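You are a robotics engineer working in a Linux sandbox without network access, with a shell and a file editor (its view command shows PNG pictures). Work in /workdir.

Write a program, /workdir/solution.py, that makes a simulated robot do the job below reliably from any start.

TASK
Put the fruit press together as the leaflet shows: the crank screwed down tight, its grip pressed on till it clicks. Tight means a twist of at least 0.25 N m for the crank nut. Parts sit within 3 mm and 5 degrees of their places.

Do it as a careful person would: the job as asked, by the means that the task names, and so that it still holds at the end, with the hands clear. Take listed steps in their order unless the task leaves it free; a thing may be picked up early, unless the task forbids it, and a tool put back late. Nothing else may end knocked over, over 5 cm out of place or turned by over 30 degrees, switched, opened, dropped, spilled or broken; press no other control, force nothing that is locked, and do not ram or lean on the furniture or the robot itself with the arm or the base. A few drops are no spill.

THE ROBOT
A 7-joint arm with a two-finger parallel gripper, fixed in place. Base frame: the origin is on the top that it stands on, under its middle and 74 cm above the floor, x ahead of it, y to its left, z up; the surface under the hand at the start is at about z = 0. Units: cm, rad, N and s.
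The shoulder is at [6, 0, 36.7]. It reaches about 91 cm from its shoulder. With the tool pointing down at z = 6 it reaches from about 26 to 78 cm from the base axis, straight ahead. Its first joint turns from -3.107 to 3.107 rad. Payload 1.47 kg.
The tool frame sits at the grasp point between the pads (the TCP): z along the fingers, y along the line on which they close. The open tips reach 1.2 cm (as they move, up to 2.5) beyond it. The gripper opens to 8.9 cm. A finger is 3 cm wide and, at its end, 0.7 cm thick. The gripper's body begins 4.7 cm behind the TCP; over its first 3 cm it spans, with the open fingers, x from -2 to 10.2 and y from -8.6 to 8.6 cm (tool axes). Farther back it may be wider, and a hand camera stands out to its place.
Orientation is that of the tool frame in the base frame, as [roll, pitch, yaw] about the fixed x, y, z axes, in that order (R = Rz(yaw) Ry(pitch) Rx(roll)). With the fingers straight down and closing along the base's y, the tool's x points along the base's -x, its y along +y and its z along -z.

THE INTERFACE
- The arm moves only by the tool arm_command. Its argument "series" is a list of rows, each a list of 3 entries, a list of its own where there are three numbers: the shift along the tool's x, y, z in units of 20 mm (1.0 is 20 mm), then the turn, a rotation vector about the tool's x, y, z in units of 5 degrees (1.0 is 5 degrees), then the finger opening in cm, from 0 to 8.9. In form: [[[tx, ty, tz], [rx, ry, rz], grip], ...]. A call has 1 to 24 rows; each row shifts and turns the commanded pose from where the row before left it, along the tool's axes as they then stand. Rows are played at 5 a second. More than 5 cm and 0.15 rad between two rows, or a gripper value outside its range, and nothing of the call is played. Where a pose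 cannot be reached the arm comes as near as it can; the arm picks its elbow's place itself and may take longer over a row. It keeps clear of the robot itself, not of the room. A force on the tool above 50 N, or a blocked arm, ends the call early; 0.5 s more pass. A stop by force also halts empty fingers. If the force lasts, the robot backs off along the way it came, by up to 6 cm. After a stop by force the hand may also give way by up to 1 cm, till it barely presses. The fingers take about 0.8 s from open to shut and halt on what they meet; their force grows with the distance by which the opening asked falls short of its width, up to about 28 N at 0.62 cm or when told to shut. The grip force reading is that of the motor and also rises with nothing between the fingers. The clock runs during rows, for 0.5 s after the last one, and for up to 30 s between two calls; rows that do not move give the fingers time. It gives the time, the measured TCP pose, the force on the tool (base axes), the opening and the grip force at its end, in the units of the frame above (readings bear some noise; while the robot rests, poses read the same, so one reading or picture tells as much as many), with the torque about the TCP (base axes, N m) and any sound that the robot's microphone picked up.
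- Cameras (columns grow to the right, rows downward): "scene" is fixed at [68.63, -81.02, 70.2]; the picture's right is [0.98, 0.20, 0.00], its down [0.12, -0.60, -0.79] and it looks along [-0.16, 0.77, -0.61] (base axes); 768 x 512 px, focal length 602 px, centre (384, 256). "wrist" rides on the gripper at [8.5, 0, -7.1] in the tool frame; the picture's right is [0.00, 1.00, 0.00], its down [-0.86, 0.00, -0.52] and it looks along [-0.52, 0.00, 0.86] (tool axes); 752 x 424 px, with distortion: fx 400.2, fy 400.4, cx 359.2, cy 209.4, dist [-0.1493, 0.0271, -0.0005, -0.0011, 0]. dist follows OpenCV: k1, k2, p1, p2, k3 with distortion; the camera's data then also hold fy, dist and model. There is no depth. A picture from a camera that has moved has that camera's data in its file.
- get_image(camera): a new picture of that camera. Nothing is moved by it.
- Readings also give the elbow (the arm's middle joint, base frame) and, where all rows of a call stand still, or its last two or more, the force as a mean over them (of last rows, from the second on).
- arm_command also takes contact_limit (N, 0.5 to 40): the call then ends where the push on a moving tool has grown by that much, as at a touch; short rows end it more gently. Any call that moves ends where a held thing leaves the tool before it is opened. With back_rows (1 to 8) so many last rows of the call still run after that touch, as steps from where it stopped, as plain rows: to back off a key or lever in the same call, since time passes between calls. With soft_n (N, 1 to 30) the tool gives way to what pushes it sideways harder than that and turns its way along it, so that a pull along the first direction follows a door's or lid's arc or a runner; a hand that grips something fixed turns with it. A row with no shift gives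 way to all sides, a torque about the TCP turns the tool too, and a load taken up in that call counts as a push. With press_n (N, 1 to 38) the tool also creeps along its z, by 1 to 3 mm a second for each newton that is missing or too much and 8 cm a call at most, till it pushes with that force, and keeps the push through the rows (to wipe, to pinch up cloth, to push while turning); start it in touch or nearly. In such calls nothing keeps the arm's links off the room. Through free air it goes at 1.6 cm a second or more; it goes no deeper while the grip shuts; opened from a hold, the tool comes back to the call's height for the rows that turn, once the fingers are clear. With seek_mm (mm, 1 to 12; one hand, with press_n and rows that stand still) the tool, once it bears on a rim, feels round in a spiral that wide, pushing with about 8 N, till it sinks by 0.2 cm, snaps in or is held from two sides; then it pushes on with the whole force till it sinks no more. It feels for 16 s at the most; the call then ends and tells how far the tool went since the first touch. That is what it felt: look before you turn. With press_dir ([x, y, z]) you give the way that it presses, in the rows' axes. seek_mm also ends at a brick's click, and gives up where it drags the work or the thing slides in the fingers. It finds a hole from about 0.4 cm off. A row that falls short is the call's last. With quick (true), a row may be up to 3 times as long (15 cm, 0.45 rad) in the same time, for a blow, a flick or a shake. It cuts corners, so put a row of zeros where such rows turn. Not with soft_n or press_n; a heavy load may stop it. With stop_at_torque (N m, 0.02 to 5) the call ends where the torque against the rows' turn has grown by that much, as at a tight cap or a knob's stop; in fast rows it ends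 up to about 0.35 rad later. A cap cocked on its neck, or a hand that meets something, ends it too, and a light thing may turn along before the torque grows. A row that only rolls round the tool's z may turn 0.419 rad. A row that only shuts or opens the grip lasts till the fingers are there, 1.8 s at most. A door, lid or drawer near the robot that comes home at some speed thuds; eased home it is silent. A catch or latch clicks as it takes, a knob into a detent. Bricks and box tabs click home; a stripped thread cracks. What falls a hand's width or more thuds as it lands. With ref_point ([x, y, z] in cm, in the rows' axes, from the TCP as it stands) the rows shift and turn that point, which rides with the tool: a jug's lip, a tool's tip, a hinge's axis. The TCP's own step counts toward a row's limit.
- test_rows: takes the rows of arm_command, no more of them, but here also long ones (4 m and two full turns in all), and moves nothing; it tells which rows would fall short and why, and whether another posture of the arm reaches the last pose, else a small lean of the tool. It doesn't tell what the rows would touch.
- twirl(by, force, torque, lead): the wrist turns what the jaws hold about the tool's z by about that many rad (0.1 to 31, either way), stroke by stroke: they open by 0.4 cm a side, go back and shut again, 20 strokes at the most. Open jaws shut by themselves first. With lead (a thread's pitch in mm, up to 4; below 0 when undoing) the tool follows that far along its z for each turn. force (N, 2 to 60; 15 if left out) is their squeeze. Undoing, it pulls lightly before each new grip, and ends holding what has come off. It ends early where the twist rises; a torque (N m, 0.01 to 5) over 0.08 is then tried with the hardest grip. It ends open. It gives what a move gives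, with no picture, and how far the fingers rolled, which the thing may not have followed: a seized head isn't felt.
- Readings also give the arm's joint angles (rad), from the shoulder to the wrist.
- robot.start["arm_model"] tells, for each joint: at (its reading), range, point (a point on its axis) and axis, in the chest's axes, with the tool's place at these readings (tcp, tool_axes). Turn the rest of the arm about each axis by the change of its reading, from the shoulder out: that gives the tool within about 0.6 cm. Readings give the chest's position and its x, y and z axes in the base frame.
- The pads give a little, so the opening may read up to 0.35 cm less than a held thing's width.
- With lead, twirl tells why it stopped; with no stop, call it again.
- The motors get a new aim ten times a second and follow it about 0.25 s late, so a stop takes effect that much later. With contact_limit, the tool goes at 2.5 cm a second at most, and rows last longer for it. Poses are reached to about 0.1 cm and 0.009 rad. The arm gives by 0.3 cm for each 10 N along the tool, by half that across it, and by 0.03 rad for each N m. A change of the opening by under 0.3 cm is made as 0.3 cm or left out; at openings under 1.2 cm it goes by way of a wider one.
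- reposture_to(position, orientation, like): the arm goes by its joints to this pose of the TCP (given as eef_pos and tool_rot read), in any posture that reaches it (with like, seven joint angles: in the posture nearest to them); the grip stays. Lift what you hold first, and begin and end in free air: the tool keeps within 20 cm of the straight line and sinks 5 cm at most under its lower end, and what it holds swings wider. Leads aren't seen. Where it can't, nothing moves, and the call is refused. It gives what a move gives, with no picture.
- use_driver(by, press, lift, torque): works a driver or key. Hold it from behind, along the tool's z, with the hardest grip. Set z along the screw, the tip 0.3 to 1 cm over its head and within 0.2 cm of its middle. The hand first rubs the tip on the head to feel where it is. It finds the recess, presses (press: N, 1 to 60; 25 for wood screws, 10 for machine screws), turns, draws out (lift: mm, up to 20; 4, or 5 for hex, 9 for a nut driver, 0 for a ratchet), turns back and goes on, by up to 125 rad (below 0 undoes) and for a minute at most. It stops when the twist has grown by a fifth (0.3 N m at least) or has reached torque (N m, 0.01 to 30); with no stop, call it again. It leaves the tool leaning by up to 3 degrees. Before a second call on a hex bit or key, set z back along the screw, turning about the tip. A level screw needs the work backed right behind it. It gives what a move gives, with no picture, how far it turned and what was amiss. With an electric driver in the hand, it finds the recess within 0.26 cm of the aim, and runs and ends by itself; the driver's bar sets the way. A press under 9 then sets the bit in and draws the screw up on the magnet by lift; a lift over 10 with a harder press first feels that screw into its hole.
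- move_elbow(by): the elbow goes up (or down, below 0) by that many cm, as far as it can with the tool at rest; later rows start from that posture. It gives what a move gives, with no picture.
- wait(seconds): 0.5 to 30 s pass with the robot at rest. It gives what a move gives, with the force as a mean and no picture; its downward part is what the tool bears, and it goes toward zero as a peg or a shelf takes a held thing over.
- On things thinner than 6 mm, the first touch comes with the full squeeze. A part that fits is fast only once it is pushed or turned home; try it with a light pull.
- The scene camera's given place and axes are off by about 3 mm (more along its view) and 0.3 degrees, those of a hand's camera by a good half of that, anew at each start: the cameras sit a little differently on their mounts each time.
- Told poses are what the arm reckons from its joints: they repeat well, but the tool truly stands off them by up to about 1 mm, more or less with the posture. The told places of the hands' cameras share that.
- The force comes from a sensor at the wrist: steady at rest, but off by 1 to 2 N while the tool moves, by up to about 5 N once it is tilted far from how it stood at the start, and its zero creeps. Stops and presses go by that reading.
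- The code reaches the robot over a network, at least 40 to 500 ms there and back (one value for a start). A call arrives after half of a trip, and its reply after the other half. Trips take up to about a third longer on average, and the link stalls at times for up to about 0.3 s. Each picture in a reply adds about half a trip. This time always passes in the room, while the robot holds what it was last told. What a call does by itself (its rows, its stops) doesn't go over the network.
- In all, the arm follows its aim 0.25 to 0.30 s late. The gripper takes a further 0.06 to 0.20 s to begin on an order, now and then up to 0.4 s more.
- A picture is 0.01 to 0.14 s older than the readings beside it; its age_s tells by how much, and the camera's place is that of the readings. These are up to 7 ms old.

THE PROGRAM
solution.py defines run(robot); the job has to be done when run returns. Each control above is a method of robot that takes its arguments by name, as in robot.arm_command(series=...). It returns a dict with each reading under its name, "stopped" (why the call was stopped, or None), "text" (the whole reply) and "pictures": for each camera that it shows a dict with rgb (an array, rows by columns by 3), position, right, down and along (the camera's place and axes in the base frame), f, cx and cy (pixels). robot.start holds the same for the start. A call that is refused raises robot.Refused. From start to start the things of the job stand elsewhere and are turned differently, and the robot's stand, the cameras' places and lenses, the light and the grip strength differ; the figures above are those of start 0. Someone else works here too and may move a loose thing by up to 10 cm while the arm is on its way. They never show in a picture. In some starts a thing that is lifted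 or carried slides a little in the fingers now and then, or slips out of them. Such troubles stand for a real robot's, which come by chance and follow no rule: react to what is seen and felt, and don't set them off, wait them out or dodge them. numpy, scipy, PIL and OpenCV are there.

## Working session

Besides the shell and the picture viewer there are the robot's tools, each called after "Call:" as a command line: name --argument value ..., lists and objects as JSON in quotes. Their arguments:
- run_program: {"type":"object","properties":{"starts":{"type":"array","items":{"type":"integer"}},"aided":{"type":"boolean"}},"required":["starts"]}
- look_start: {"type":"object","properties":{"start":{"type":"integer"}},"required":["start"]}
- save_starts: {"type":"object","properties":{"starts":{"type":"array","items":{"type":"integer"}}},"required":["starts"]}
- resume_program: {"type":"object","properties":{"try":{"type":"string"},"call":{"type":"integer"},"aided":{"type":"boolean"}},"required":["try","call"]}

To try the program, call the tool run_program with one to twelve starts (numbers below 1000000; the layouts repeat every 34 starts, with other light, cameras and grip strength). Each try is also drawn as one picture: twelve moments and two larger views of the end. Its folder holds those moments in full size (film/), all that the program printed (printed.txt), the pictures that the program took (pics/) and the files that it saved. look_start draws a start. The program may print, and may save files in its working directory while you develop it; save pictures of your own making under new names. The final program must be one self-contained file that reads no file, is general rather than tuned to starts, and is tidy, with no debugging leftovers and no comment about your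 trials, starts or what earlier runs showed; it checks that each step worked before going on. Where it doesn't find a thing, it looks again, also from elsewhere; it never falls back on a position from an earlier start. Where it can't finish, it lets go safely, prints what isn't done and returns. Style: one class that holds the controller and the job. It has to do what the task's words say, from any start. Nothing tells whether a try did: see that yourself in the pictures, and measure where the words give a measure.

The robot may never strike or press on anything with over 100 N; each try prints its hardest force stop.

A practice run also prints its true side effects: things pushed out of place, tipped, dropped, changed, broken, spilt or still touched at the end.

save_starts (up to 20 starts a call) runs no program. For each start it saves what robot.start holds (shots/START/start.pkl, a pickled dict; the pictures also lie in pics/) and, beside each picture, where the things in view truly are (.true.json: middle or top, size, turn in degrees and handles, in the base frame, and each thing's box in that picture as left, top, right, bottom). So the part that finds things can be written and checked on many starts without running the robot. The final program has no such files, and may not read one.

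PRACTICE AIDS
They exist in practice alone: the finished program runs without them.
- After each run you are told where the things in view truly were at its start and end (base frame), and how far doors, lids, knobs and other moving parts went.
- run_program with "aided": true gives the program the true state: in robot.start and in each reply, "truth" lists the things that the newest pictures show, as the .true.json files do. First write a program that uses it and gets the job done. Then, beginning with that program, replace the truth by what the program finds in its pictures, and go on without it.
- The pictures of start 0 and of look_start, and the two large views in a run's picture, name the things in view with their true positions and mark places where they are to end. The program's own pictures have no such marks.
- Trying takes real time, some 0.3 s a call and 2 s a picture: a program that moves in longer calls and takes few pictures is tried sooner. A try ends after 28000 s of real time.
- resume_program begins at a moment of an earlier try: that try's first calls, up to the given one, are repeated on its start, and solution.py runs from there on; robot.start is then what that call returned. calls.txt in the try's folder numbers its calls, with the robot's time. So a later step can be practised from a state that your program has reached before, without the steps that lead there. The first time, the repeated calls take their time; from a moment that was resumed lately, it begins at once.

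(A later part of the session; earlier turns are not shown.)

```bash
cd /workdir && cat src/33_fixtures.py src/35_parts.py src/40_vision.py
```

```text
# ---------------------------------------------------------------------------------------- the workplace
# The board's frame has its origin on the table under the spindle, x along the board and y away from the spout.

BOARD_TOP, RACK_TOP, PAN_FLOOR, SLOT_TOP, SPINDLE_TOP = 1.4, 3.18, 4.8, 6.42, 20.8
RING_SEAT, SPACER_SEAT, WASHER_SEAT, NUT_SEAT = 13.92, 16.0, 19.0, 19.8
SLOT_RADIUS, TABLE_FRONT = 5.48, -28.0
RACK_ROWS = (4.0, 13.48)


def slot_lines(length, width, height):
    """The edges of a band with eight slots."""
    centres = [turned(k * np.pi / 4) @ pose((0, SLOT_RADIUS, height)) for k in range(8)]
    return sum((rectangle(centre, length, width) for centre in centres), circle(4.54, height, sides=48))


RACK_BOXES = [((-38.58, -15.18), (y - 1.48, y + 1.48), (BOARD_TOP, RACK_TOP)) for y in RACK_ROWS]
RACK_SLOTS = pose(grid(-26.88 + 6.17 * (np.arange(4) - 1.5), RACK_ROWS, [RACK_TOP]))
PAN_SLOTS = turned((np.arange(8) - 2) * np.pi / 4) @ pose((0, SLOT_RADIUS, SLOT_TOP))
REST_BOX = ((23.88, 25.1), (9.0, 12.0), (BOARD_TOP, 2.85))
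BOARD_BOX = ((-42, 42), (-13.5, 18.5), (0, BOARD_TOP))
BOARD = shape([grid(*sides) for sides in [BOARD_BOX, REST_BOX] + RACK_BOXES], gap=0.6)
PAN = shape([lathe([(0.6, 5), (0.6, SPINDLE_TOP - 0.35), (0.5, SPINDLE_TOP)])],
            slot_lines(2.48, 1.08, SLOT_TOP) + circle(6.87, SLOT_TOP, sides=48)
            + circle(9.15, SLOT_TOP + 0.16, sides=96) + circle(9.75, SLOT_TOP + 0.16, sides=96), gap=0.37)
PAN_SOLIDS = [solid(lathe([(8.5, 2.8), (9.7, 4.0), (9.7, SLOT_TOP - 0.05)], 24)), solid(lathe([(0.6, 5), (0.6, 20.7)], 12))]
BOARD_BULK = [block(*BOARD_BOX)] + [block(*(np.array(sides) + np.outer((0.12, 0.12, 0), (-1, 1))))
                                    for sides in [REST_BOX] + RACK_BOXES]
PAN_BULK = [drum(9.8, (BOARD_TOP, 6.65), 9.1), drum(6.87, (BOARD_TOP, SLOT_TOP), 4.54), drum(9.8, (BOARD_TOP, PAN_FLOOR)),
            drum(0.6, (4, SPINDLE_TOP)), block((-0.8, 0.8), (-12.6, -9), (BOARD_TOP, 5))]
AWNING = [block((-200, 200), (-200, 200), (80, 120))]
SURROUNDINGS = [block((-150, 150), (39, 60), (0, 28)), block((-150, -62), (12, 60), (0, 75)),
                block((62, 150), (12, 60), (0, 75)), block((-150, -84), (-150, 60), (0, 120)),
                block((84, 150), (-150, 60), (0, 120))] + AWNING

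# The leaflet's frame has its origin in the middle of its lower edge; it leans back on a prop.
LEAFLET_LEAN = 26.2 * DEG
LEAFLET_SHEET = turned(-LEAFLET_LEAN, 0)
LEAFLET = shape([], rectangle(LEAFLET_SHEET @ pose((0, 0, 14.75), spin(np.pi / 2, 0)), 42, 29.5, -LEAFLET_SHEET[:3, 1]), 0.8)
LEAFLET_SOLIDS = [solid(np.vstack([grid((-21, 21), (0, 19), [0]), grid((-21, 21), [13], [26.4])]))]
LEAFLET_BULK = (placed([block((-21.3, 21.3), (-0.2, 1), (0, 29.8))], LEAFLET_SHEET)
                + [block((-21.3, 21.3), (3, 20), (0, 6)), block((-21.3, 21.3), (7, 20), (0, 14)),
                   block((-21.3, 21.3), (11, 20), (0, 22))])
STAND_SOLIDS = [solid(grid((-15, 13.4), (-13.4, 22), (7, 10))), solid(lathe([(6, 10), (6, 42)], 12, (*SHOULDER[:2], 0)))]


# ------------------------------------------------------------------------------------------------- parts
# A stave has its origin in its middle, x along its width and z along its length. The other parts have theirs in
# the middle of the face that goes down on the press, with z up; the nut's x points to its pin.


def euler_grid(yaws, pitches, rolls):
    """Rotations about z, then the new x, then the new z, for all combinations of angles in degrees."""
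    yaw, pitch, roll = (grid(yaws, pitches, rolls) * DEG).T
    return spin(yaw, 2) @ spin(pitch, 0) @ spin(roll, 2)


def axis_grid(tilts, rolls=(0,)):
    """Rotations that tilt a round part by the given angles, in all directions."""
    rings = [euler_grid(np.arange(0, 360, 360 / max(1, round(24 * np.sin(tilt * DEG)))), [tilt], rolls) for tilt in tilts]
    return np.concatenate(rings)


PAD_CORNER, PAD_TIP, PAD_MIDDLE = (1.5, 0), (0, 0), (0, 1.5)


def pinch(point, pad, down, along, tilt, width, cost):
    """Two grasps, half a turn apart. The fingers point down, the hand leans along by the tilt (degrees), and
    the point lies between the pads at the given place on them (sideways, back from the tip)."""
    cosine, sine = np.cos(tilt * DEG), np.sin(tilt * DEG)
    approach, sideways = down * cosine - along * sine, down * sine + along * cosine
    place = point - pad[0] * sideways + (pad[1] - tip_reach(width)) * approach
    return [(pose(place, np.column_stack([x, np.cross(approach, x), approach])), width, cost) for x in (sideways, -sideways)]


def stave_grasps():
    """By the edges from over a face, by the faces from over an end, and by the faces from over an edge."""
    out = []
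    for tilt, depth, at in grid((0, 15, 30, 40, 50), (1.1, 0.38, 0.12), (3.1, 1.6, 0, -1.5)):
        cost = np.interp(depth, (0.12, 0.38, 1.1), (1.5, 0.3, 0)) + 0.1 * (3 - at) + max(tilt - 30, 0) / 30
        out += pinch(depth * Y + at * Z, PAD_CORNER, Y, Z, tilt, 3.3, cost)
    for tilt in (15, 30, 40, 50):
        out += pinch(0.38 * Y + 4.05 * Z, PAD_CORNER, Y, Z, tilt, 2.4, 2.5 + max(tilt - 30, 0) / 30)
    for side, tilt, depth in grid((1, -1), (0, 12, 20, 28, 36, 45, 55), (2.7, 2.0)):
        out += pinch((5.25 - depth) * Z, PAD_TIP, -Z, side * X, tilt, 1.0, tilt / 60 + (2.7 - depth))
    for tilt, depth, at in grid((0, 30, 45), (1.4, 0.6), (3.5, 1.5)):
        out += pinch(depth * X + at * Z, PAD_CORNER, X, Z, tilt, 1.0, 2.4 - depth)
    return out


def ring_grasps():
    """By the band. On the press the hand has to lean, so that its links pass the spindle."""
    out = []
    for angle, side, tilt, height in grid((0, np.pi / 8), (1, -1), (0, 14, 18), (0.12, 0.35)):
        along, sine = side * heading(angle + np.pi / 2), np.sin(tilt * DEG)
        out += pinch(5.58 * heading(angle) - 0.85 * sine * along + (height + 1.5 * sine) * Z, PAD_TIP, -Z, along, tilt,
                     2.58, tilt / 8 + 4 * height)
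    return out


def ring_pieces():
    sector = np.vstack([radius * heading([-0.27, 0, 0.27]) + z * Z for radius in (4.8, 6.8) for z in (0.03, 1.17)])
    return [solid(corners) for corners in apply(around(12), sector)]


def round_grasps(width, upright, on_side=()):
    """Grasps across a round part: (height, place on the pad, tilt, cost) for one that stands, with tilts over
    90 degrees for one that is upside down, and (height, depth, tilt, cost) for one that lies."""
    out = []
    for height, pad, tilt, cost in upright:
        down, tilt = (-Z, tilt) if tilt < 90 else (Z, 180 - tilt)
        beyond = min(1.5, 0.2 / np.tan(max(tilt, 1) * DEG)) if pad == PAD_CORNER else 0
        out += pinch(height * Z + beyond * X, pad, down, X, tilt, width, cost)
    for height, depth, tilt, cost in on_side:
        out += pinch(height * Z - depth * X, PAD_CORNER, -X, Z if tilt >= 0 else -Z, abs(tilt), width, cost)
    return out


def endwise_grasps(length, depth):
    """Grasps by the ends of a round part that lies; they serve to take it out of a corner."""
    return sum((pinch(length / 2 * Z - depth * X + min(1.5, 0.1 / np.tan(max(tilt, 1) * DEG)) * side * Y, PAD_CORNER, -X,
                      side * Y, tilt, length, 2 + tilt / 40) for side, tilt in grid((1, -1), (0, 15, 30, 45))), [])


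def lying(height, tilt):
    """The frame of a round part that lies on its side, with its x upward."""
    return pose(height * Z, spin(tilt * DEG, 0) @ spin(np.pi / 2, 2))


def nut_grasps():
    """By the bar from either side, and by the hub from either end."""
    out = []
    for a, b, tilt, depth in grid((1, -1), (1, -1), (0, 12, 24, 36), (0.9, 0.5)):
        slant = (depth - 1.5 * np.sin(tilt * DEG)) * np.tan(tilt * DEG)
        out += pinch(np.array([3.62 - b * slant, a * (depth - 0.9 * np.sin(tilt * DEG)), 1.905]), PAD_TIP, a * Y, b * X, tilt,
                     1.05, tilt / 30 + 2 * (0.9 - depth))
    for b, tilt in grid((1, -1), (0, 20, 40)):
        out += pinch((0.2 + 1.5 * np.sin(tilt * DEG)) * Z, PAD_TIP, -Z, b * X, tilt, 3.0, tilt / 30)
        out += pinch((2.3 - 1.5 * np.sin(tilt * DEG)) * Z, PAD_TIP, Z, b * X, tilt, 3.0, tilt / 30)
    return out


def around(count):
    return turned(np.arange(count) * 2 * np.pi / count)


def either_way_up(height):
    return np.concatenate([around(24), around(24) @ pose(height * Z, spin(np.pi, 0))])


def describe(colour, model, bulk, rests, grasps, likenesses, stances, count=1, screens=None):
    """A kind of part: its shape for pictures, its bulk for clearances, the ways it may lie, its grasps, the turns
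    that leave it as it is, and the ways to set it down for a new grasp."""
    low, high = model.points.min(0), model.points.max(0)
    inside = grid(*[spaced(a, b, 0.2) for a, b in zip(low, high)])
    depth = -distances(inside, bulk)
    core = inside[depth > min(0.38, 0.7 * depth.max())]
    core = np.vstack([core[norm(core - core.mean(0)).argmin()], core[spread_out(core, 19)]])
    grasps = [(frame, width, cost) for frame, width, cost in grasps
              if clearance(np.vstack([body_balls(width), finger_balls(width + 0.8)]), frame, bulk) > 0.1]
    frames, widths, costs = map(np.array, zip(*grasps))
    return Record(colour=colour, shape=model, bulk=bulk, rests=rests, grasps=frames, widths=widths, costs=costs,
                  likenesses=likenesses, stances=stances, count=count, screens=screens or model.solids, core=core,
                  middle=(low + high) / 2, skin=model.points[spread_out(model.points, 90)], reach=norm(high - low) / 2)


TENON, STAVE_BODY = 1.5, 7.5
PIN, PIN_TOP, GRIP_HEIGHT, PITCH = np.array([6.15, 0, 0]), 4.48, 4.2, 0.175
CRANK_BAR = ((-3.35, 7.12), (-0.63, 0.63), (1.38, 2.43))
GRIP_SEAT = pose(PIN + CRANK_BAR[2][1] * Z)
UPRIGHT = pose()
PARTS = {
    "ring": describe(
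        "red", shape([lathe([(6.87, 0), (6.87, 1.2)], 64)], slot_lines(2.56, 1.16, 1.2), 0.37),
        [drum(6.87, (0, 1.2), 4.54)], axis_grid((0, 8, 16, 26), (0, 15, 30)), ring_grasps(), around(8), [UPRIGHT],
        screens=ring_pieces()),
    "plunger": describe(
        "oak", shape([lathe([(4.35, 0), (4.35, 1.2)], 48), lathe([(1.6, 1.1), (1.6, 11.2)])], circle(0.68, 11.2), 0.37),
        [drum(4.35, (0, 1.2)), drum(1.6, (0, 11.2))], axis_grid((0, 10, 20, 60, 75, 90, 105, 180)),
        round_grasps(3.2, [(h, PAD_MIDDLE, t, t / 90 + h - 9.3) for h in (9.3, 10.2) for t in (0, 20, 35, 50, 65)],
                     [(9.3, 1.4, t, 1.5) for t in (20, 45)]), around(24), [UPRIGHT]),
    "spacer": describe(
        "brown", shape([bevelled_disc(2.38, 3, 0.1)], circle(0.68, 3) + circle(0.68, 0, -Z)),
        [drum(2.4, (0, 3))], axis_grid((0, 15, 30, 90)),
        round_grasps(4.8, [(h, PAD_CORNER, t, t / 60 + h / 2) for h in (0.4, 1.3) for t in (0, 15, 30, 45, 55, 66)],
                     [(1.5, 1.7, t, 0.5) for t in (25, 45)]) + endwise_grasps(3.0, 1.5),
        either_way_up(3), [UPRIGHT, lying(2.38, 90)]),
    "nut": describe(
        "iron", shape([lathe([(1.5, 0), (1.5, 2.52)]), bevelled_box(CRANK_BAR, 0.14), lathe([(0.36, 2.3), (0.36, PIN_TOP)], 24, PIN)],
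                      circle(0.62, 2.52) + circle(0.62, 0, -Z), 0.25),
        [drum(1.5, (0, 2.52)), block(*CRANK_BAR), drum(0.36, (2.4, PIN_TOP), centre=PIN[:2])],
        np.concatenate([euler_grid(range(0, 360, 10), [90], (-20, -6, 8, 172, 186, 200)),
                        euler_grid(range(0, 360, 10), (0, 45, 135, 180), (0, 180))]),
        nut_grasps(), around(1), [pose(1.48 * Z, spin(side * np.pi / 2, 0) @ spin(-side * 0.1, 2)) for side in (1, -1)]),
    "washer": describe(
        "brass", shape([bevelled_disc(1.7, 0.8, 0.07)], circle(0.73, 0.8) + circle(0.73, 0, -Z), 0.2),
        [drum(1.7, (0, 0.8), 0.68)], axis_grid((0, 20, 40, 65, 90)),
        round_grasps(3.4, [(h, PAD_CORNER, t, t / 30 + 3 * h) for h in (0.12, 0.3) for t in (0, 10, 20, 32, 45, 56, 66)],
                     [(0.4, 1.2, t, 0.5) for t in (25, 45)]), either_way_up(0.8), [UPRIGHT]),
    "grip": describe(
        "brown", shape([lathe([(0.89, 0), (0.89, 2.23)]), lathe([(0.89, 2.13), (1.3, 2.7), (1.28, 3.8), (1.05, 4.12), (0.75, GRIP_HEIGHT)])],
                       circle(0.4, 0, -Z), 0.2),
        [drum(0.89, (0, 2.7)), drum(1.3, (2.4, GRIP_HEIGHT))], axis_grid((0, 55, 81, 105, 180)),
        round_grasps(2.6, [(2.2, PAD_CORNER, t, 0.0) for t in (0, 15)] + [(4.0, PAD_CORNER, t, 0.5) for t in (120, 135, 150)],
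                     [(3.25, 1.05, t, 0.3 + abs(t - 50) / 40) for t in (-20, 0, 20, 35, 50, 62)])
        + endwise_grasps(GRIP_HEIGHT, 0.5), around(24), [UPRIGHT, lying(0.88, 81.5)]),
    "stave": describe(
        "oak", shape([grid((-1.65, 1.65), (-0.5, 0.5), (-3.75, 3.75)),
                      np.vstack([grid((-1.2, 1.2), (-0.5, 0.5), (-4.85, 4.85)), grid((-1, 1), (-0.3, 0.3), (-5.25, 5.25))])]),
        [block((-1.65, 1.65), (-0.5, 0.5), (-3.75, 3.75)), block((-1.2, 1.2), (-0.5, 0.5), (-5.25, 5.25))],
        np.concatenate([euler_grid(range(0, 180, 10), (66, 78, 90, 102, 114), (-25, 0, 25)),
                        euler_grid(range(0, 180, 10), [90], (-55, 55, 90)), euler_grid(range(0, 180, 15), [0], [0]),
                        euler_grid(range(0, 360, 15), (25, 48), [0])]),
        stave_grasps(), np.array([UPRIGHT] + [turned(np.pi, axis) for axis in range(3)]),
        [pose(0.5 * Z, spin(np.pi / 2, 0))], 8),
}


def stave_seats(slots):
    """The frames of a stave that stands in any of the slots."""
    return (slots[:, None] @ pose(STAVE_BODY / 2 * Z) @ PARTS["stave"].likenesses).reshape(-1, 4, 4)


# ------------------------------------------------------------------------------------------------ pictures

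TONES = np.array([[1 / 3, 1.4, 0], [1 / 3, -1.4, 1.4], [1 / 3, 0, -1.4]], np.float32)


def project(view, points):
    """Pixels and depths of points in a picture."""
    local = (points - view.frame[:3, 3]) @ view.frame[:3, :3]
    depth = local[..., 2]
    near = np.maximum(depth, 0.5)
    x, y = np.clip(local[..., 0] / near, -3, 3), np.clip(local[..., 1] / near, -3, 3)
    k1, k2, p1, p2, k3 = view.dist
    r2 = x * x + y * y
    radial = 1 + r2 * (k1 + r2 * (k2 + r2 * k3))
    u = x * radial + 2 * p1 * x * y + p2 * (r2 + 2 * x * x)
    v = y * radial + p1 * (r2 + 2 * y * y) + 2 * p2 * x * y
    return np.stack([u * view.focal[0] + view.centre[0], v * view.focal[1] + view.centre[1]], -1), depth


def in_picture(view, pixels, depth, border=3):
    height, width = view.rgb.shape[:2]
    u, v = pixels[..., 0], pixels[..., 1]
    return (depth > 1) & (u > border) & (v > border) & (u < width - 1 - border) & (v < height - 1 - border)


def sample(image, pixels):
    """Bilinear values of an image at an array of pixels of any shape."""
    flat = pixels.reshape(-1, 2).astype(np.float32)
    count = len(flat)
    flat = np.concatenate([flat, np.zeros((-count % 1024 or 1024, 2), np.float32)]).reshape(-1, 1024, 2)
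    values = cv2.remap(image, flat, None, cv2.INTER_LINEAR, borderMode=cv2.BORDER_REPLICATE)
    return values.reshape((-1,) + image.shape[2:])[:count].reshape(pixels.shape[:-1] + image.shape[2:])


def make_view(picture):
    """A picture with its camera. White is the colour of the board, screens are solids that hide things."""
    rot = Rotation.from_matrix(np.array([picture["right"], picture["down"], picture["along"]]).T).as_matrix()
    rgb = np.asarray(picture["rgb"])
    light = cv2.GaussianBlur(rgb.astype(np.float32) / 255, (0, 0), 0.7)
    bright = light[light.min(2) > np.percentile(light.min(2), 80)]
    grain = np.median(norm((light[::4, 2:] - light[::4, :-2]) @ TONES)) / 2
    return Record(rgb=rgb, light=light, grain=grain, frame=pose(picture["position"], rot), white=np.median(bright, 0),
                  focal=np.array([picture["f"], picture.get("fy", picture["f"])]),
                  centre=np.array([picture["cx"], picture["cy"]]) - 0.5,
                  dist=np.asarray(picture.get("dist", np.zeros(5)), float), maps={}, screens=[])


def colour_mask(view, colour):
    """For each pixel, from 0 to 1, how well it matches a material."""
    if colour not in view.maps:
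        logs = np.log(cv2.GaussianBlur(view.light, (0, 0), 0.8) / view.white + np.float32(0.015))
        red, yellow, level = logs[..., 0] - logs[..., 1], logs[..., 1] - logs[..., 2], logs.max(2)
        terms = {"red": lambda: [ramp(red, 0.2, 0.32), ramp(red - 2 * yellow, 0.1, 0.3)],
                 "oak": lambda: [ramp(yellow, 0.2, 0.27), ramp(red - 0.4 * yellow, -0.03, 0.03), ramp(red - yellow, 0.1, 0.02)],
                 "brass": lambda: [ramp(yellow, 0.2, 0.32), ramp(red - 0.45 * yellow, 0.03, -0.03)],
                 "brown": lambda: [ramp(red, 0.14, 0.2), ramp(red - yellow, 0, 0.05), ramp(red - 2.5 * yellow, 0.22, 0.1),
                                   ramp(level, -0.2, -0.35)],
                 "iron": lambda: [ramp(level, -0.5, -0.75), ramp(red + yellow, 0.16, 0.08)]}
        view.maps[colour] = np.minimum.reduce(terms[colour]()).astype(np.float32)
    return view.maps[colour]


def look_up(view, image, points, outside=np.nan):
    """The values of an image where points of the room show in it."""
    pixels, depth = project(view, points)
    return np.where(in_picture(view, pixels, depth), sample(image, pixels), outside)


def hidden(points, eye, solids, frame):
    """Which points the solids, standing at frame, hide from the eye."""
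    back = inverse(frame)
    points, eye = apply(back, points), apply(back, eye[None])[0]
    rays = eye - points
    reach = norm(rays)
    rays = rays / reach[:, None]
    out = np.zeros(len(points), bool)
    for body in solids:
        offset = body.centre - points
        along = np.clip((offset * rays).sum(1), 0, reach)
        near = np.flatnonzero(~out & (norm(offset - rays * along[:, None]) < body.radius))
        if len(near):
            gaps = points[near] @ body.planes[:, :3].T + body.planes[:, 3] + 0.015
            rates = rays[near] @ body.planes[:, :3].T
            meets = -gaps / np.where(np.abs(rates) < 1e-9, 1e-9, rates)
            enter = np.where(rates <= -1e-9, meets, 0).max(1)
            leave = np.where(rates > -1e-9, meets, np.inf).min(1)
            out[near] = np.maximum(enter, 0) < np.minimum(leave, reach[near])
    return out


def visible_edges(model, frame, view, screens=()):
    """The edge points of a shape that a picture should show, with their pixels and normals."""
    eye = view.frame[:3, 3]
    sight = unit(apply(inverse(frame), eye[None]) - model.points)
    f1, f2 = (sight * model.n1).sum(1), (sight * model.n2).sum(1)
    contour = (f1 > 0) != (f2 > 0)
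    index = np.flatnonzero(contour | (model.crease & (np.minimum(f1, f2) > 0.2)))
    points = apply(frame, model.points[index])
    pixels, depth = project(view, points)
    shown = ~hidden(points, eye, model.solids, frame)
    whole = model.length[index][shown].sum()
    shown &= in_picture(view, pixels, depth)
    for solids, place in list(view.screens) + list(screens):
        if shown.any():
            shown[shown] = ~hidden(points[shown], eye, solids, place)
    index, points, pixels, depth = index[shown], points[shown], pixels[shown], depth[shown]
    along = project(view, points + 0.02 * model.tangents[index] @ frame[:3, :3].T)[0] - pixels
    normals = unit(along[:, ::-1] * [1, -1])
    outward = project(view, points + 0.02 * (model.n1 + model.n2)[index] @ frame[:3, :3].T)[0] - pixels
    normals *= np.where((normals * outward).sum(1) < 0, -1, 1)[:, None]
    return Record(index=index, points=points, pixels=pixels, normals=normals, contour=contour[index], depth=depth,
                  weight=np.minimum(norm(along) * 50 * model.length[index] / 4, 1.0),
                  share=model.length[index].sum() / max(whole, 1e-6))


def find_edges(view, edges, window, mask=None):
    """How far along its normal the picture's nearest clear edge lies from each point, and how clear it is."""
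    steps = np.arange(-np.ceil(window) - 2, np.ceil(window) + 2.1)
    line = edges.pixels[:, None] + steps[:, None] * edges.normals[:, None]
    side = edges.normals[:, None, ::-1] * [1, -1]
    light = sum(sample(view.light, line + k * side) for k in (-1.2, 0, 1.2)) / 3
    slope = norm((light[:, 2:] - light[:, :-2]) @ TONES) / 2
    middle = slope[:, 1:-1]
    peak = (middle >= slope[:, :-2]) & (middle > slope[:, 2:])
    contrast = (middle - view.grain) / (light[:, 2:-2].mean(2) + 0.03)
    clear = ramp(contrast, 0.006, 0.035) * peak
    merit = clear * (0.6 + 0.4 * ramp(contrast, 0, 0.15))
    if mask is not None:
        member = sample(mask, line)
        inner, outer = member[:, :-4], member[:, 4:]
        leaving = 0.3 + 0.3 * inner + 1.2 * np.maximum(inner - outer, 0) - 0.3 * np.maximum(outer - inner, 0)
        merit *= np.where(edges.contour[:, None], leaving, 0.3 + 0.7 * np.maximum(inner, outer))
    best = (merit * np.exp(-(steps[2:-2] / window) ** 2)).argmax(1)
    rows = np.arange(len(best))
    left, top, right = slope[rows, best], slope[rows, best + 1], slope[rows, best + 2]
    fine = np.clip(0.5 * (left - right) / np.minimum(left - 2 * top + right, -1e-9), -0.5, 0.5)
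    return steps[2:-2][best] + fine, clear[rows, best]


def stiffness(shifts, turns, axes=np.eye(3)):
    """A prior's information matrix from its spreads (cm, rad) along and about the given axes."""
    out = np.zeros((6, 6))
    out[:3, :3] = axes @ np.diag(np.broadcast_to(shifts, 3) ** -2.0) @ axes.T
    out[3:, 3:] = axes @ np.diag(np.broadcast_to(turns, 3) ** -2.0) @ axes.T
    return out


def about(information, lever):
    """An information matrix for a point at a lever from a frame's origin, restated for the origin."""
    carry = np.eye(6)
    carry[:3, 3:] = np.cross(np.eye(3), lever).T
    return carry.T @ information @ carry


def fit(model, frame, views, colour=None, windows=(8, 6, 4, 3, 2, 2, 1.5), prior=None, screens=()):
    """Moves a shape onto the edges in the pictures. A prior is a pose with its information matrix."""
    anchor, hold = prior or (frame, stiffness(3.0, 1.0))
    for window in windows:
        rows, offsets, weights = [np.zeros((0, 6))], [np.zeros(0)], [np.zeros(0)]
        for view in views:
            edges = visible_edges(model, frame, view, screens)
            if len(edges.index) < 4:
                continue
            offset, clear = find_edges(view, edges, window, colour and colour_mask(view, colour))
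            moved = project(view, edges.points + 0.01 * np.eye(3)[:, None])[0] - edges.pixels
            gradient = (moved * edges.normals).sum(2).T * 100
            rows.append(np.hstack([gradient, np.cross(edges.points - frame[:3, 3], gradient)]))
            offsets.append(offset)
            weights.append(clear * edges.weight * np.where(edges.contour, 1, 0.6))
        rows, offsets, weights = np.concatenate(rows), np.concatenate(offsets), np.concatenate(weights)
        step, away = np.zeros(6), difference(frame, anchor)
        damping = stiffness(0.1 * window, 0.04 * window)
        for scale in (window, 0.5 * window, 0.35 * window):
            robust = weights / (1 + ((offsets - rows @ step) / scale) ** 2) ** 2 / max(0.3 * window, 0.7) ** 2
            information = rows.T @ (rows * robust[:, None]) + hold
            step = np.linalg.solve(information + damping, rows.T @ (robust * offsets) - hold @ away)
        frame = nudged(frame, step)
    return frame


def support(model, frame, views, colour=None, screens=(), slack=1.5):
    """For each picture, the share of a shape's outline that is in sight, and the share of that which is there."""
    out = []
    for view in views:
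        edges = visible_edges(model, frame, view, screens)
        if len(edges.index) < 4:
            out.append((0.0, 0.0))
            continue
        offset, clear = find_edges(view, edges, 2.0)
        found = np.minimum(2 * clear, 1) * np.clip(2 - np.abs(offset) / slack * 1.5, 0, 1)
        if colour:
            mask = colour_mask(view, colour)
            inner, outer = (sample(mask, edges.pixels + k * edges.normals) for k in (-2.5, 2.5))
            found *= np.clip(2 * np.where(edges.contour, inner, np.maximum(inner, outer)), 0, 1)
        weight = edges.weight * np.where(edges.contour, 1, 0.2)
        out.append((edges.share, (found * weight).sum() / (weight.sum() + 1e-9)))
    return np.array(out).reshape(-1, 2)
```

```bash
cd /workdir && cat src/42_search.py src/44_board.py src/60_motion.py
```

```text
# ------------------------------------------------------------------------------------------------ searching

CELL = 0.4
SURE = 0.65


def edge_map(view, colour):
    """For each of eight directions, how many quarter pixels it is to an edge of that direction next to the colour."""
    key = ("edges", colour)
    if key not in view.maps:
        light = cv2.GaussianBlur(view.light, (0, 0), 0.8)
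        tones = (light @ TONES) / (light.mean(2, keepdims=True) + np.float32(0.15))
        tones[..., 0] = np.log(light.mean(2) + 0.15)
        slopes = np.stack([cv2.Sobel(tones, cv2.CV_32F, *order) / 8 for order in ((1, 0), (0, 1))])
        slopes = np.take_along_axis(slopes, (slopes ** 2).sum(0).argmax(2)[None, ..., None], 3)[..., 0]
        edges = cv2.Canny(*(slopes * 5000).astype(np.int16), 40, 80, L2gradient=True) > 0
        if colour:
            edges &= cv2.dilate(colour_mask(view, colour), np.ones((7, 7))) > 0.5
        sector = np.arctan2(slopes[0], -slopes[1]) * 8 / np.pi
        gaps = (cv2.distanceTransform(np.uint8(~edges | (np.abs((sector - k + 4) % 8 - 4) > 0.9)), cv2.DIST_L2, 3)
                for k in range(8))
        view.maps[key] = np.stack([np.uint8(4 * np.minimum(gap, 63)) for gap in gaps])
    return view.maps[key]


def edge_merit(model, frames, views, colour, tolerance):
    """For each of many frames, the share of a shape's edges that the pictures show within a tolerance."""
    if len(frames) > 2000:
        return np.concatenate([edge_merit(model, half, views, colour, tolerance) for half in np.array_split(frames, 2)])
    index = spread_out(model.points, 72)
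    frames, local = frames.astype(np.float32), model.points[index].astype(np.float32)
    ends = apply(frames, np.vstack([local, local + 0.1 * model.tangents[index]]).astype(np.float32))
    total, whole = 0, 0.3 * len(index) / 4
    for view in views:
        sight = unit(apply(inverse(frames), view.frame[None, :3, 3]) - local)
        f1, f2 = np.einsum("npk,pk->np", sight, model.n1[index]), np.einsum("npk,pk->np", sight, model.n2[index])
        weight = np.where((f1 * f2 < 0) | (~model.crease[index] & (np.abs(f1 + f2) < 0.4)), 1,
                          0.4 * (model.crease[index] & (np.minimum(f1, f2) > 0.2)))
        pixels, depth = project(view, ends)
        pixels, along, depth = pixels[:, :len(index)], pixels[:, len(index):] - pixels[:, :len(index)], depth[:, :len(index)]
        weight = weight * in_picture(view, pixels, depth)
        u, v = (np.clip(np.rint(pixels[..., k]), 0, view.rgb.shape[1 - k] - 1).astype(int) for k in (0, 1))
        sector = np.rint(np.arctan2(along[..., 1], along[..., 0]) * 8 / np.pi).astype(int) % 8
        gaps = edge_map(view, colour)[sector, v, u] / 4 / (1 + tolerance * view.focal[0] / np.maximum(depth, 1))
        total, whole = total + (weight * np.exp(-gaps ** 2)).sum(1), whole + weight.sum(1)
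    return total / whole


def occupancy(views, colour, low, counts, solid_things):
    """For each cell of a box, how surely the pictures agree that something of the colour is in it."""
    points = (low + CELL * grid(*map(np.arange, counts))).astype(np.float32)
    masks = [cv2.dilate(colour_mask(view, colour), np.ones((3, 3))) for view in views]
    members = np.array([np.concatenate([look_up(view, mask, chunk) for chunk in np.array_split(points, 16)])
                        for view, mask in zip(views, masks)])
    some = np.flatnonzero(np.nansum(members, 0) > 1.2)
    members, cells = members[:, some], np.zeros(len(points), np.float32)
    for row, view in zip(members, views):
        for solids, frame in view.screens:
            row[hidden(points[some], view.frame[:3, 3], solids, frame)] = np.nan
    if len(some):
        cells[some] = (np.nansum(members, 0) / (np.isfinite(members).sum(0) + 0.25)) ** 3
        cells[some] *= distances(points[some], solid_things) > -0.1
    return cells.reshape(counts)


def distinct(part, frames, merit, size, count):
    """The best frames, but only one of those that lie within about size of each other."""
    axes = frames[:, :3, 0 if part is PARTS["nut"] else 2]
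    middles = apply(frames, np.array([part.middle, part.core.mean(0)]))
    keys = np.rint(np.hstack([middles.reshape(-1, 6), axes * np.roll(axes, 1, 1) * part.reach, axes ** 2 * part.reach / 2]) / size)
    order = np.argsort(-merit)
    _, first = np.unique(keys[order] @ 97.0 ** np.arange(12) % 1e15 + keys[order] @ np.sqrt(np.arange(2, 14)), return_index=True)
    return frames[order[np.sort(first)][:count]]


def propose(part, views, low, high, solid_things, count, random):
    """Rough frames at which a part may lie within a box: those that fill the colour's space and match its edges."""
    counts = np.ceil((high - low) / CELL).astype(int)
    border = int(2 * part.reach / CELL) + 3
    cells = np.pad(occupancy(views, part.colour, low, counts, solid_things), border)
    origin, strides = low - border * CELL, np.array(cells.strides) // cells.itemsize
    anchors = np.argwhere(cells > 0.3)
    anchors = anchors[random.permutation(len(anchors))[:8000]]
    frames, fills, cells, starts = [], [], cells.ravel(), anchors @ strides
    for rot in part.rests:
        offsets = np.rint((part.core - part.core[0]) @ rot.T / CELL).astype(int) @ strides
        fill = cells[starts[:, None] + offsets].mean(1)
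        good = np.flatnonzero(fill > 0.3)
        fill = fill[good] + random.uniform(0, 0.05, len(good))
        best = np.argsort(-fill)[:150000 // len(part.rests)]
        frames.append(pose(origin + CELL * anchors[good[best]] - rot @ part.core[0], rot))
        fills.append(fill[best])
    frames = np.concatenate(frames)
    if not len(frames):
        return frames
    frames = distinct(part, frames, np.concatenate(fills), 1.0, 150 * count)
    for tolerance, size, keep, copies in ((0.4, 1.5, 20, 5), (0.28, 1.5, 8, 8), (0.18, 2.0, 4, 12), (0.12, 2.0, 2, 0)):
        fill = cells[np.clip(np.rint((apply(frames, part.core) - origin) / CELL).astype(int) @ strides, 0, len(cells) - 1)]
        merit = np.sqrt(fill.mean(1)) * edge_merit(part.shape, frames, views, part.colour, tolerance)
        frames = distinct(part, frames, merit, size, keep * count)
        steps = random.normal(0, 0.6 * tolerance, (copies * len(frames), 6)) * ([1] * 3 + [1.5 / part.reach] * 3)
        if copies:
            middles = np.repeat(frames, copies, 0) @ pose(part.middle)
            frames = np.concatenate([frames, nudged(middles, steps) @ pose(-part.middle)])
    return frames


def screens_of(things):
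    return [(PARTS[thing.kind].screens, thing.frame) for thing in things]


def new_thing(kind, frame, quality=1.0):
    return Record(kind=kind, frame=frame, quality=quality, sure=quality > SURE, tries=0)


def among(thing, things):
    return any(other is thing for other in things)


def middle(thing):
    return apply(thing.frame, PARTS[thing.kind].middle[None])[0]


def bulk_of(things):
    return sum((placed(PARTS[thing.kind].bulk, thing.frame) for thing in things), [])


def top_points(thing):
    """Points on top of a thing, first those by which it can best be slid along: low and near its middle."""
    part = PARTS[thing.kind]
    core = apply(thing.frame, part.core)
    columns = np.vstack([core, (core + core[0]) / 2])[:, None] + np.arange(12, -0.1, -0.05)[:, None] * Z
    inside = distances(columns, bulk_of([thing])) < 0
    tops = columns[np.arange(len(columns)), inside.argmax(1)][inside.any(1)]
    return tops[np.argsort(norm((tops - middle(thing))[:, :2]) + 0.5 * tops[:, 2])]


def points_behind(thing, way):
    """Points from which a fingertip would push a thing along a way, the lowest first."""
    part = PARTS[thing.kind]
    centre, skin = apply(thing.frame, part.core).mean(0), apply(thing.frame, part.shape.points)
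    skin = skin[np.abs((skin - centre) @ np.cross(Z, way)) < 1.5]
    back, low = ((skin - centre) @ way).min(), skin[:, 2].min() + 0.28
    heights = spaced(low, np.clip(skin[:, 2].max() - 0.4, low, low + 2.4), 0.4)
    return np.array([np.append((centre + (back - gap) * way)[:2], height) for height in heights for gap in (1.0, 1.7)])


def quality(part, frame, views, screens=()):
    """From 0 to 1, how well the pictures bear out a part at a frame; less if little of it is in sight."""
    share, found = support(part.shape, frame, views, part.colour, screens).T
    return (share * found).sum() / (share.sum() + 0.1)


def overlap(part, frame, obstacles):
    return (distances(apply(frame, part.core), obstacles) < 0).mean()


def detect(kind, views, low, high, solid_things, others, count, random):
    """Up to count parts of a kind within a box, the surest first. Others are parts that are known to be there."""
    part, found = PARTS[kind], []
    taken = solid_things + bulk_of(others)
    for _ in range(3):
        screens, before = screens_of(others + found), len(found)
        frames = propose(part, views, low, high, taken, 3 + 2 * (count - before), random)
        frames = [fit(part.shape, frame, views, part.colour, (5, 4, 3, 2, 2, 1.5), screens=screens) for frame in frames]
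        scored = [(quality(part, frame, views, screens), frame) for frame in frames]
        scored.sort(key=lambda pair: -pair[0])
        for score, frame in scored:
            if score > max(0.5, scored[0][0] - 0.2) and len(found) < count and overlap(part, frame, taken) < 0.12:
                found.append(new_thing(kind, frame, score))
                taken = taken + placed(part.bulk, frame)
        if len(found) in (before, count):
            break
    return found


def find_pan(views):
    """Roughly where the pan's axis meets the table, from its red disc; None if no picture shows it."""
    disc = np.vstack([lathe([(r, SLOT_TOP)], count) for r, count in ((1.5, 6), (3.5, 12), (6, 12), (8.5, 16))])
    places = grid(np.arange(-60, 90), np.arange(-80, 80), [0])
    reds = np.max([look_up(view, colour_mask(view, "red"), places[:, None] + disc, 0).mean(1) for view in views], 0)
    best = (reds > reds.max() - 0.02) & (norm(places - places[reds.argmax()]) < 4)
    return places[best].mean(0) if reds.max() > 0.8 else None


def paleness(frames, rim, outward, views):
    """For each frame, how much paler the pictures are just inside a rim than just outside it."""
    merit = 0
    for view in views:
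        logs = np.log(cv2.GaussianBlur(view.light, (0, 0), 1.5) + 0.02)
        inner, outer = (look_up(view, 2 * logs[..., 1] - logs[..., 0], apply(frames, rim + k * outward)) for k in (-1, 1))
        merit = merit + np.nan_to_num(np.clip(inner - outer, -0.3, 0.3)).mean(1)
    return merit


def best_fit(model, frames, merit, views, screens=()):
    """Fits a level shape from the most promising frames. Gives the best result and how well its edges match."""
    hold = stiffness(np.array([2, 2, 0.1]), np.array([0.005, 0.005, 0.2]))
    fits = [fit(model, frame, views, None, (10, 8, 6, 4, 3, 2), (frame, hold), screens)
            for frame in frames[np.argsort(-merit)[:5]]]
    found = [support(model, frame, views, None, screens, 3).prod(1).max() for frame in fits]
    return fits[np.argmax(found)], max(found)


def find_board(pan, views):
    """The board's frame. It lies about the pan, with the spout's side toward the robot."""
    guesses = grid((-1.5, 0, 1.5), (-1.5, 0, 1.5), np.arange(0, 360, 1.5) * DEG)
    frames = pose(pan + guesses * [1, 1, 0], spin(guesses[:, 2], 2))
    frames = frames[apply(inverse(frames), SHOULDER[None])[:, 0, 1] < 0]
    sides = [(grid(spaced(-40, 40, 3), [y], [1]), way * Y) for y, way in zip(BOARD_BOX[1], (-1, 1))]
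    sides += [(grid([x], spaced(-11, 16, 3), [1]), way * X) for x, way in zip(BOARD_BOX[0], (-1, 1))]
    rim, outward = np.vstack([s for s, _ in sides]), np.vstack([way + 0 * s for s, way in sides])
    return best_fit(BOARD, frames, paleness(frames, rim, 2 * outward, views), views, [(PAN_SOLIDS, pose(pan))])


def find_leaflet(board, views):
    """The leaflet's frame. It stands behind the board."""
    guesses = grid(np.arange(-45, 45.1, 1.5), np.arange(16, 32.1, 1.0), np.arange(-20, 21, 5) * DEG)
    frames = board @ pose(guesses * [1, 1, 0], spin(guesses[:, 2], 2))
    rim = spread_out(LEAFLET.points, 40)
    outward = np.cross(LEAFLET.tangents[rim], LEAFLET.n1[rim])
    return best_fit(LEAFLET, frames, paleness(frames, LEAFLET.points[rim], outward, views), views)


def fit_pan(board, view):
    """The pan's frame as one close picture shows it, and how well its edges match."""
    steps = grid(spaced(-1.5, 1.5, 0.25), spaced(-1.5, 1.5, 0.25), (-0.4, 0, 0.4), [0], [0], (-0.03, 0, 0.03))
    frames = nudged(board, steps)
    frame = frames[edge_merit(PAN, frames, [view], None, 0.2).argmax()]
    frame = fit(PAN, frame, [view], windows=(5, 4, 3, 2, 2, 1.5))
    return frame, support(PAN, frame, [view])[0, 1]


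def calibrate(board, cameras, pans):
    """The board's frame and the error of the camera's mount that make the pan stand still in all pictures."""
    marks = np.vstack([lathe([(7, SLOT_TOP)], 4), [[0, 0, SPINDLE_TOP]]])
    seen = apply(inverse(cameras) @ pans, marks)

    def frames(values):
        return nudged(board, values[:6] * [1, 1, 1, 0, 0, 1]), nudged(np.eye(4), values[6:])

    def misses(values):
        frame, error = frames(values)
        return np.concatenate([(apply(cameras @ error, seen) - apply(frame, marks)).ravel() / 0.1, [frame[2, 3] / 0.03],
                               values[3:5], values[6:9] / 0.2, values[9:] / 0.003])

    board = pose(board[:3, 3], spin(np.arctan2(board[1, 0], board[0, 0]), 2))
    return frames(least_squares(misses, np.zeros(12), loss="soft_l1", f_scale=1.5).x)


def board_colour(spots, views):
    """The colour of the bare board, from spots on it of which some are covered or shaded."""
    colours = []
    for view in views:
        pixels, depth = project(view, spots)
        colours.append(sample(view.light, pixels)[in_picture(view, pixels, depth)])
    colours = np.concatenate(colours)
    greenness = np.log((colours[:, 1] + 0.02) / (colours[:, 0] + 0.02))
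    colours = colours[(greenness > np.percentile(greenness, 40)) & (colours[:, 1] > np.percentile(colours[:, 1], 45))]
    return np.median(colours, 0)


# ------------------------------------------------------------------------------------------------ the job

ABOVE_PARTS = [block((-200, 200), (-200, 200), (-50, 13))]
ABOVE_ALL = [block((-200, 200), (-200, 200), (-50, 24))]
AIR = 2.5
ARM_MARGIN = 1.0
STAND_OFF, HOVER = 5.0, 1.5
STARTING_TURN = 0.5
CRANK_OPENING, CRANK_PLAY = 3.6, 0.58
TIGHT = 0.5
DABS = np.vstack([0 * Z, 0.14 * heading(np.arange(6) * np.pi / 3), 0.27 * heading(np.arange(12) * np.pi / 6)])


class PressBuilder:
    """Moves the arm, looks through the cameras and builds the press."""

    def __init__(self, robot):
        self.robot, self.clicked, self.slides = robot, False, 0
        self.note(robot.start)
        self.aim, self.opening = self.tool, WIDE_OPEN
        self.mount = inverse(self.tool) @ make_view(robot.start["pictures"]["wrist"]).frame
        self.corrections = {"wrist": np.eye(4), "scene": np.eye(4)}
        self.whites = {}
        self.random = np.random.default_rng(0)
        self.board = self.pan = self.leaflet = self.held = None
        self.room = ABOVE_ALL + STAND + AWNING
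        self.loose, self.built = [], []
        self.last_seen, self.unseen = {}, {}

    # Moving

    def note(self, reply):
        self.tool = pose(reply["eef_pos"], Rotation.from_euler("xyz", reply["tool_rot"]).as_matrix())
        self.joints = np.array(reply["joint angles"], float)
        self.force, self.moment = np.array(reply["wrist_force"], float), np.array(reply["moment"], float)
        self.width, self.stopped, self.reply = reply["gripper_width"], reply.get("stopped") or "", reply["text"]
        self.listen(reply)
        if "left the tool" in self.stopped:
            self.lose_held()

    def listen(self, reply):
        """Keeps track of whether a push fit has clicked home and not popped off again."""
        heard = " ".join(line for line in reply["text"].splitlines() if line.startswith("heard"))
        self.clicked = (self.clicked or "click" in heard or "snap" in heard) and "pop" not in heard

    def lose_held(self):
        if self.held is not None:
            self.last_seen[self.held.kind] = np.append(self.tool[:2, 3], 2)
        self.held = None

    def play(self, goals, **options):
        """Takes the tool through closely spaced poses. Tells whether it got to the last without a stop."""
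        for first in range(0, len(goals), 24):
            rows = []
            for goal in goals[first:first + 24]:
                step, self.aim = inverse(self.aim) @ goal, goal
                rows.append([(step[:3, 3] / 2).tolist(), (to_vector(step[:3, :3]) / DEG / 5).tolist(), float(self.opening)])
            self.note(self.robot.arm_command(series=rows, **options))
            ended = bool(self.stopped) or "out of reach" in self.reply
            if ended or "press_n" in options or norm(self.tool[:3, 3] - self.aim[:3, 3]) > 0.3 + 0.035 * norm(self.force):
                self.aim = self.tool
            if ended:
                return False
        return True

    def line(self, goal, step=2.0, turn=0.1, **options):
        """Goes straight to a pose; in shorter steps where the folded arm halts by itself."""
        for share in (1, 0.4, 0.2):
            arrived = self.play(between(self.aim, goal, share * step, share * turn), **options)
            if "robot's body" not in self.stopped:
                break
        return arrived

    def shift(self, vector, step=2.0, **options):
        return self.line(shifted(self.aim, vector), step, **options)

    def roll(self, angle, step, **options):
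        return self.play(self.aim @ turned(np.linspace(0, angle, int(abs(angle) / step) + 2)[1:]), **options)

    def rest(self, rows=3, **options):
        return self.play([self.aim] * rows, **options)

    def downward(self, force):
        """The options for pressing straight down."""
        return {"press_n": force, "press_dir": (-self.aim[2, :3]).tolist()}

    def fingers(self, opening):
        self.opening = float(np.clip(opening, 0, WIDE_OPEN))
        self.rest(1)

    def obstacles(self, without=None):
        return (self.room + bulk_of(thing for thing in self.built if thing is not without)
                + swollen(bulk_of(thing for thing in self.loose if thing is not without), 0.12))

    def airspace(self):
        """What a move through free air has to stay away from."""
        press = [] if self.pan is None else placed([drum(6.0, (0, SPINDLE_TOP))], self.pan)
        return self.room + ABOVE_PARTS + press + bulk_of(self.built + self.loose)

    def cloud(self):
        """Balls around the hand and what it holds."""
        if self.held is None:
            return rough_hand_balls(self.opening)
        return np.vstack([rough_hand_balls(self.width), balls(apply(self.held.in_hand, PARTS[self.held.kind].skin), 0.2)])

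    def leeway(self, joints, cloud, obstacles):
        """How much room the arm and the hand have in each posture. A held thing is kept over the table."""
        tools = tool_pose(joints)
        gaps = np.minimum(arm_clearance(joints, cloud, obstacles), clearance(cloud, tools, obstacles))
        return gaps if self.held is None else np.minimum(gaps, (inverse(self.board) @ tools)[..., 1, 3] - TABLE_FRONT)

    def choose_postures(self, tool, cloud, obstacles, margin):
        """The postures for a tool pose that keep the arm clear, with their costs, the best first."""
        joints = postures(tool)
        if not len(joints):
            return joints, np.zeros(0)
        gaps = arm_clearance(joints, cloud, obstacles)
        costs = awkwardness(joints) + 0.15 * np.maximum(5 - gaps, 0) + 0.12 * norm(joints - self.joints)
        order = [k for k in np.argsort(costs) if gaps[k] > margin]
        return joints[order], costs[order]

    def find_route(self, goal):
        """Postures between which the joints can move evenly from here to the goal, or None."""
        cloud, obstacles, start = self.cloud(), self.airspace(), self.joints
        slack = np.minimum(self.leeway(np.array([start, goal]), cloud, obstacles) - 0.3, AIR)

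        def free(a, b):
            path = np.linspace(a, b, int(np.abs(b - a).max() / 0.07) + 3)
            needed = np.minimum(slack[0] + 2 * norm(path - start), slack[1] + 2 * norm(path - goal))
            return all((self.leeway(path[k::3], cloud, obstacles) > np.minimum(needed[k::3], AIR)).all() for k in range(3))

        def extend(ways, via):
            nearest = sorted(ways[1:], key=lambda way: norm(way[-1] - via))[:2]
            return next((way + [via] for way in ways[:1] + nearest if free(way[-1], via)), None)

        if free(start, goal):
            return [goal]
        trees = [[start]], [[goal]]
        lifts = [follow(end, shifted(tool_pose(end), 6 * Z)) for end in (start, goal)]
        vias = [lift[-1] for lift in lifts if lift is not None]
        for spread in (0.3, 0.6, 0.9):
            some = start + self.random.uniform(0, 1, (200, 1)) * (goal - start) + self.random.normal(0, spread, (200, 7))
            some = some[(joint_room(some) > 0.15) & (some[:, 3] > 0.4)]
            some = some[self.leeway(some, cloud, obstacles) > AIR + 1.5]
            vias += list(some[np.argsort(norm(some - start) + norm(some - goal))][:30])
        for via in vias:
            ways = [extend(tree, via) for tree in trees]
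            if all(ways):
                return ways[0][1:] + ways[1][-2::-1]
            for tree, way in zip(trees, ways):
                tree += [way] if way else []
        return None

    def headroom(self, tool, cloud):
        """How far the tool has to rise from a pose to be in free air."""
        rises = np.arange(0, 36, 1.0)
        gaps = clearance(cloud, shifted(tool + 0 * rises[:, None, None], rises[:, None] * Z), self.airspace())
        return rises[(gaps > min(AIR, gaps.max()) - 0.2).argmax()]

    def get_clear(self):
        """Takes the hand up into free air. Where something is over it, it steps back or aside first."""
        cloud, hand, obstacles = self.cloud(), hand_balls(self.width), self.obstacles()
        ways = (-self.tool[:3, 2], unit((self.tool[:3, 3] - SHOULDER) * [1, 1, 0]), self.tool[:3, 0], -self.tool[:3, 0])
        steps = [0 * Z] + [length * way for length in (2, 5) for way in ways]
        for _ in range(4):
            if self.board is None or self.headroom(self.aim, cloud) == 0:
                return True
            asides = [shifted(self.aim, step) for step in steps]
            tops = [shifted(aside, self.headroom(aside, cloud) * Z) for aside in asides]
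            gaps = np.array([clearance(hand, np.concatenate([np.linspace(self.aim, a, 5), np.linspace(a, top, 24)]),
                                       obstacles, 2.0).min() for a, top in zip(asides, tops)])
            k = (gaps > min(gaps.max() - 0.05, 0.3)).argmax()
            care = {"contact_limit": 12} if gaps[k] < 1.5 else {}
            if not steps.pop(k).any() or self.line(asides[k], 1.0, **care):
                self.line(tops[k], 3.0, **care)
        return self.headroom(self.aim, cloud) == 0

    def reposture(self, joints, tool, splits=2):
        """Goes by the joints to a nearby posture and its tool pose; in shorter steps if that is refused."""
        try:
            self.note(self.robot.reposture_to(position=tool[:3, 3].tolist(), like=joints.tolist(),
                                              orientation=Rotation.from_matrix(tool[:3, :3]).as_euler("xyz").tolist()))
        except self.robot.Refused:
            steps = [(via, tool_pose(via)) for via in np.linspace(self.joints, joints, 4)[1:-1]] + [(joints, tool)]
            return splits > 0 and all(self.reposture(*step, splits - 1) for step in steps)
        self.aim = self.tool if self.stopped else tool
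        return not self.stopped

    def travel(self, goal, tool):
        """Goes through free air to a posture and its tool pose. Where the arm strays from the route, it finds a new
        one; where it meets something, it goes back a step and gives up."""
        for _ in range(3):
            self.get_clear()
            route = self.find_route(goal)
            if route is None:
                return False
            ends = [self.joints, *route]
            stops = [joints for a, b in zip(ends, route) for joints in np.linspace(a, b, int(np.abs(b - a).max()) + 2)[1:]]
            for joints in stops:
                before = self.joints, self.aim
                if not self.reposture(joints, tool if joints is stops[-1] else tool_pose(joints)):
                    if "blocked" in self.stopped or "force" in self.stopped:
                        self.reposture(*before)
                    return False
                if joints is stops[-1]:
                    return True
                if np.abs(self.joints - joints).max() > 0.7:
                    break
        return False

    def go(self, tool):
        """Goes to a tool pose in free air, in any good posture."""
        cloud, obstacles = self.cloud(), self.airspace()
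        if clearance(cloud, tool, obstacles) < AIR:
            return False
        joints, _ = self.choose_postures(tool, cloud, obstacles, AIR)
        return len(joints) > 0 and self.travel(joints[0], tool)
```

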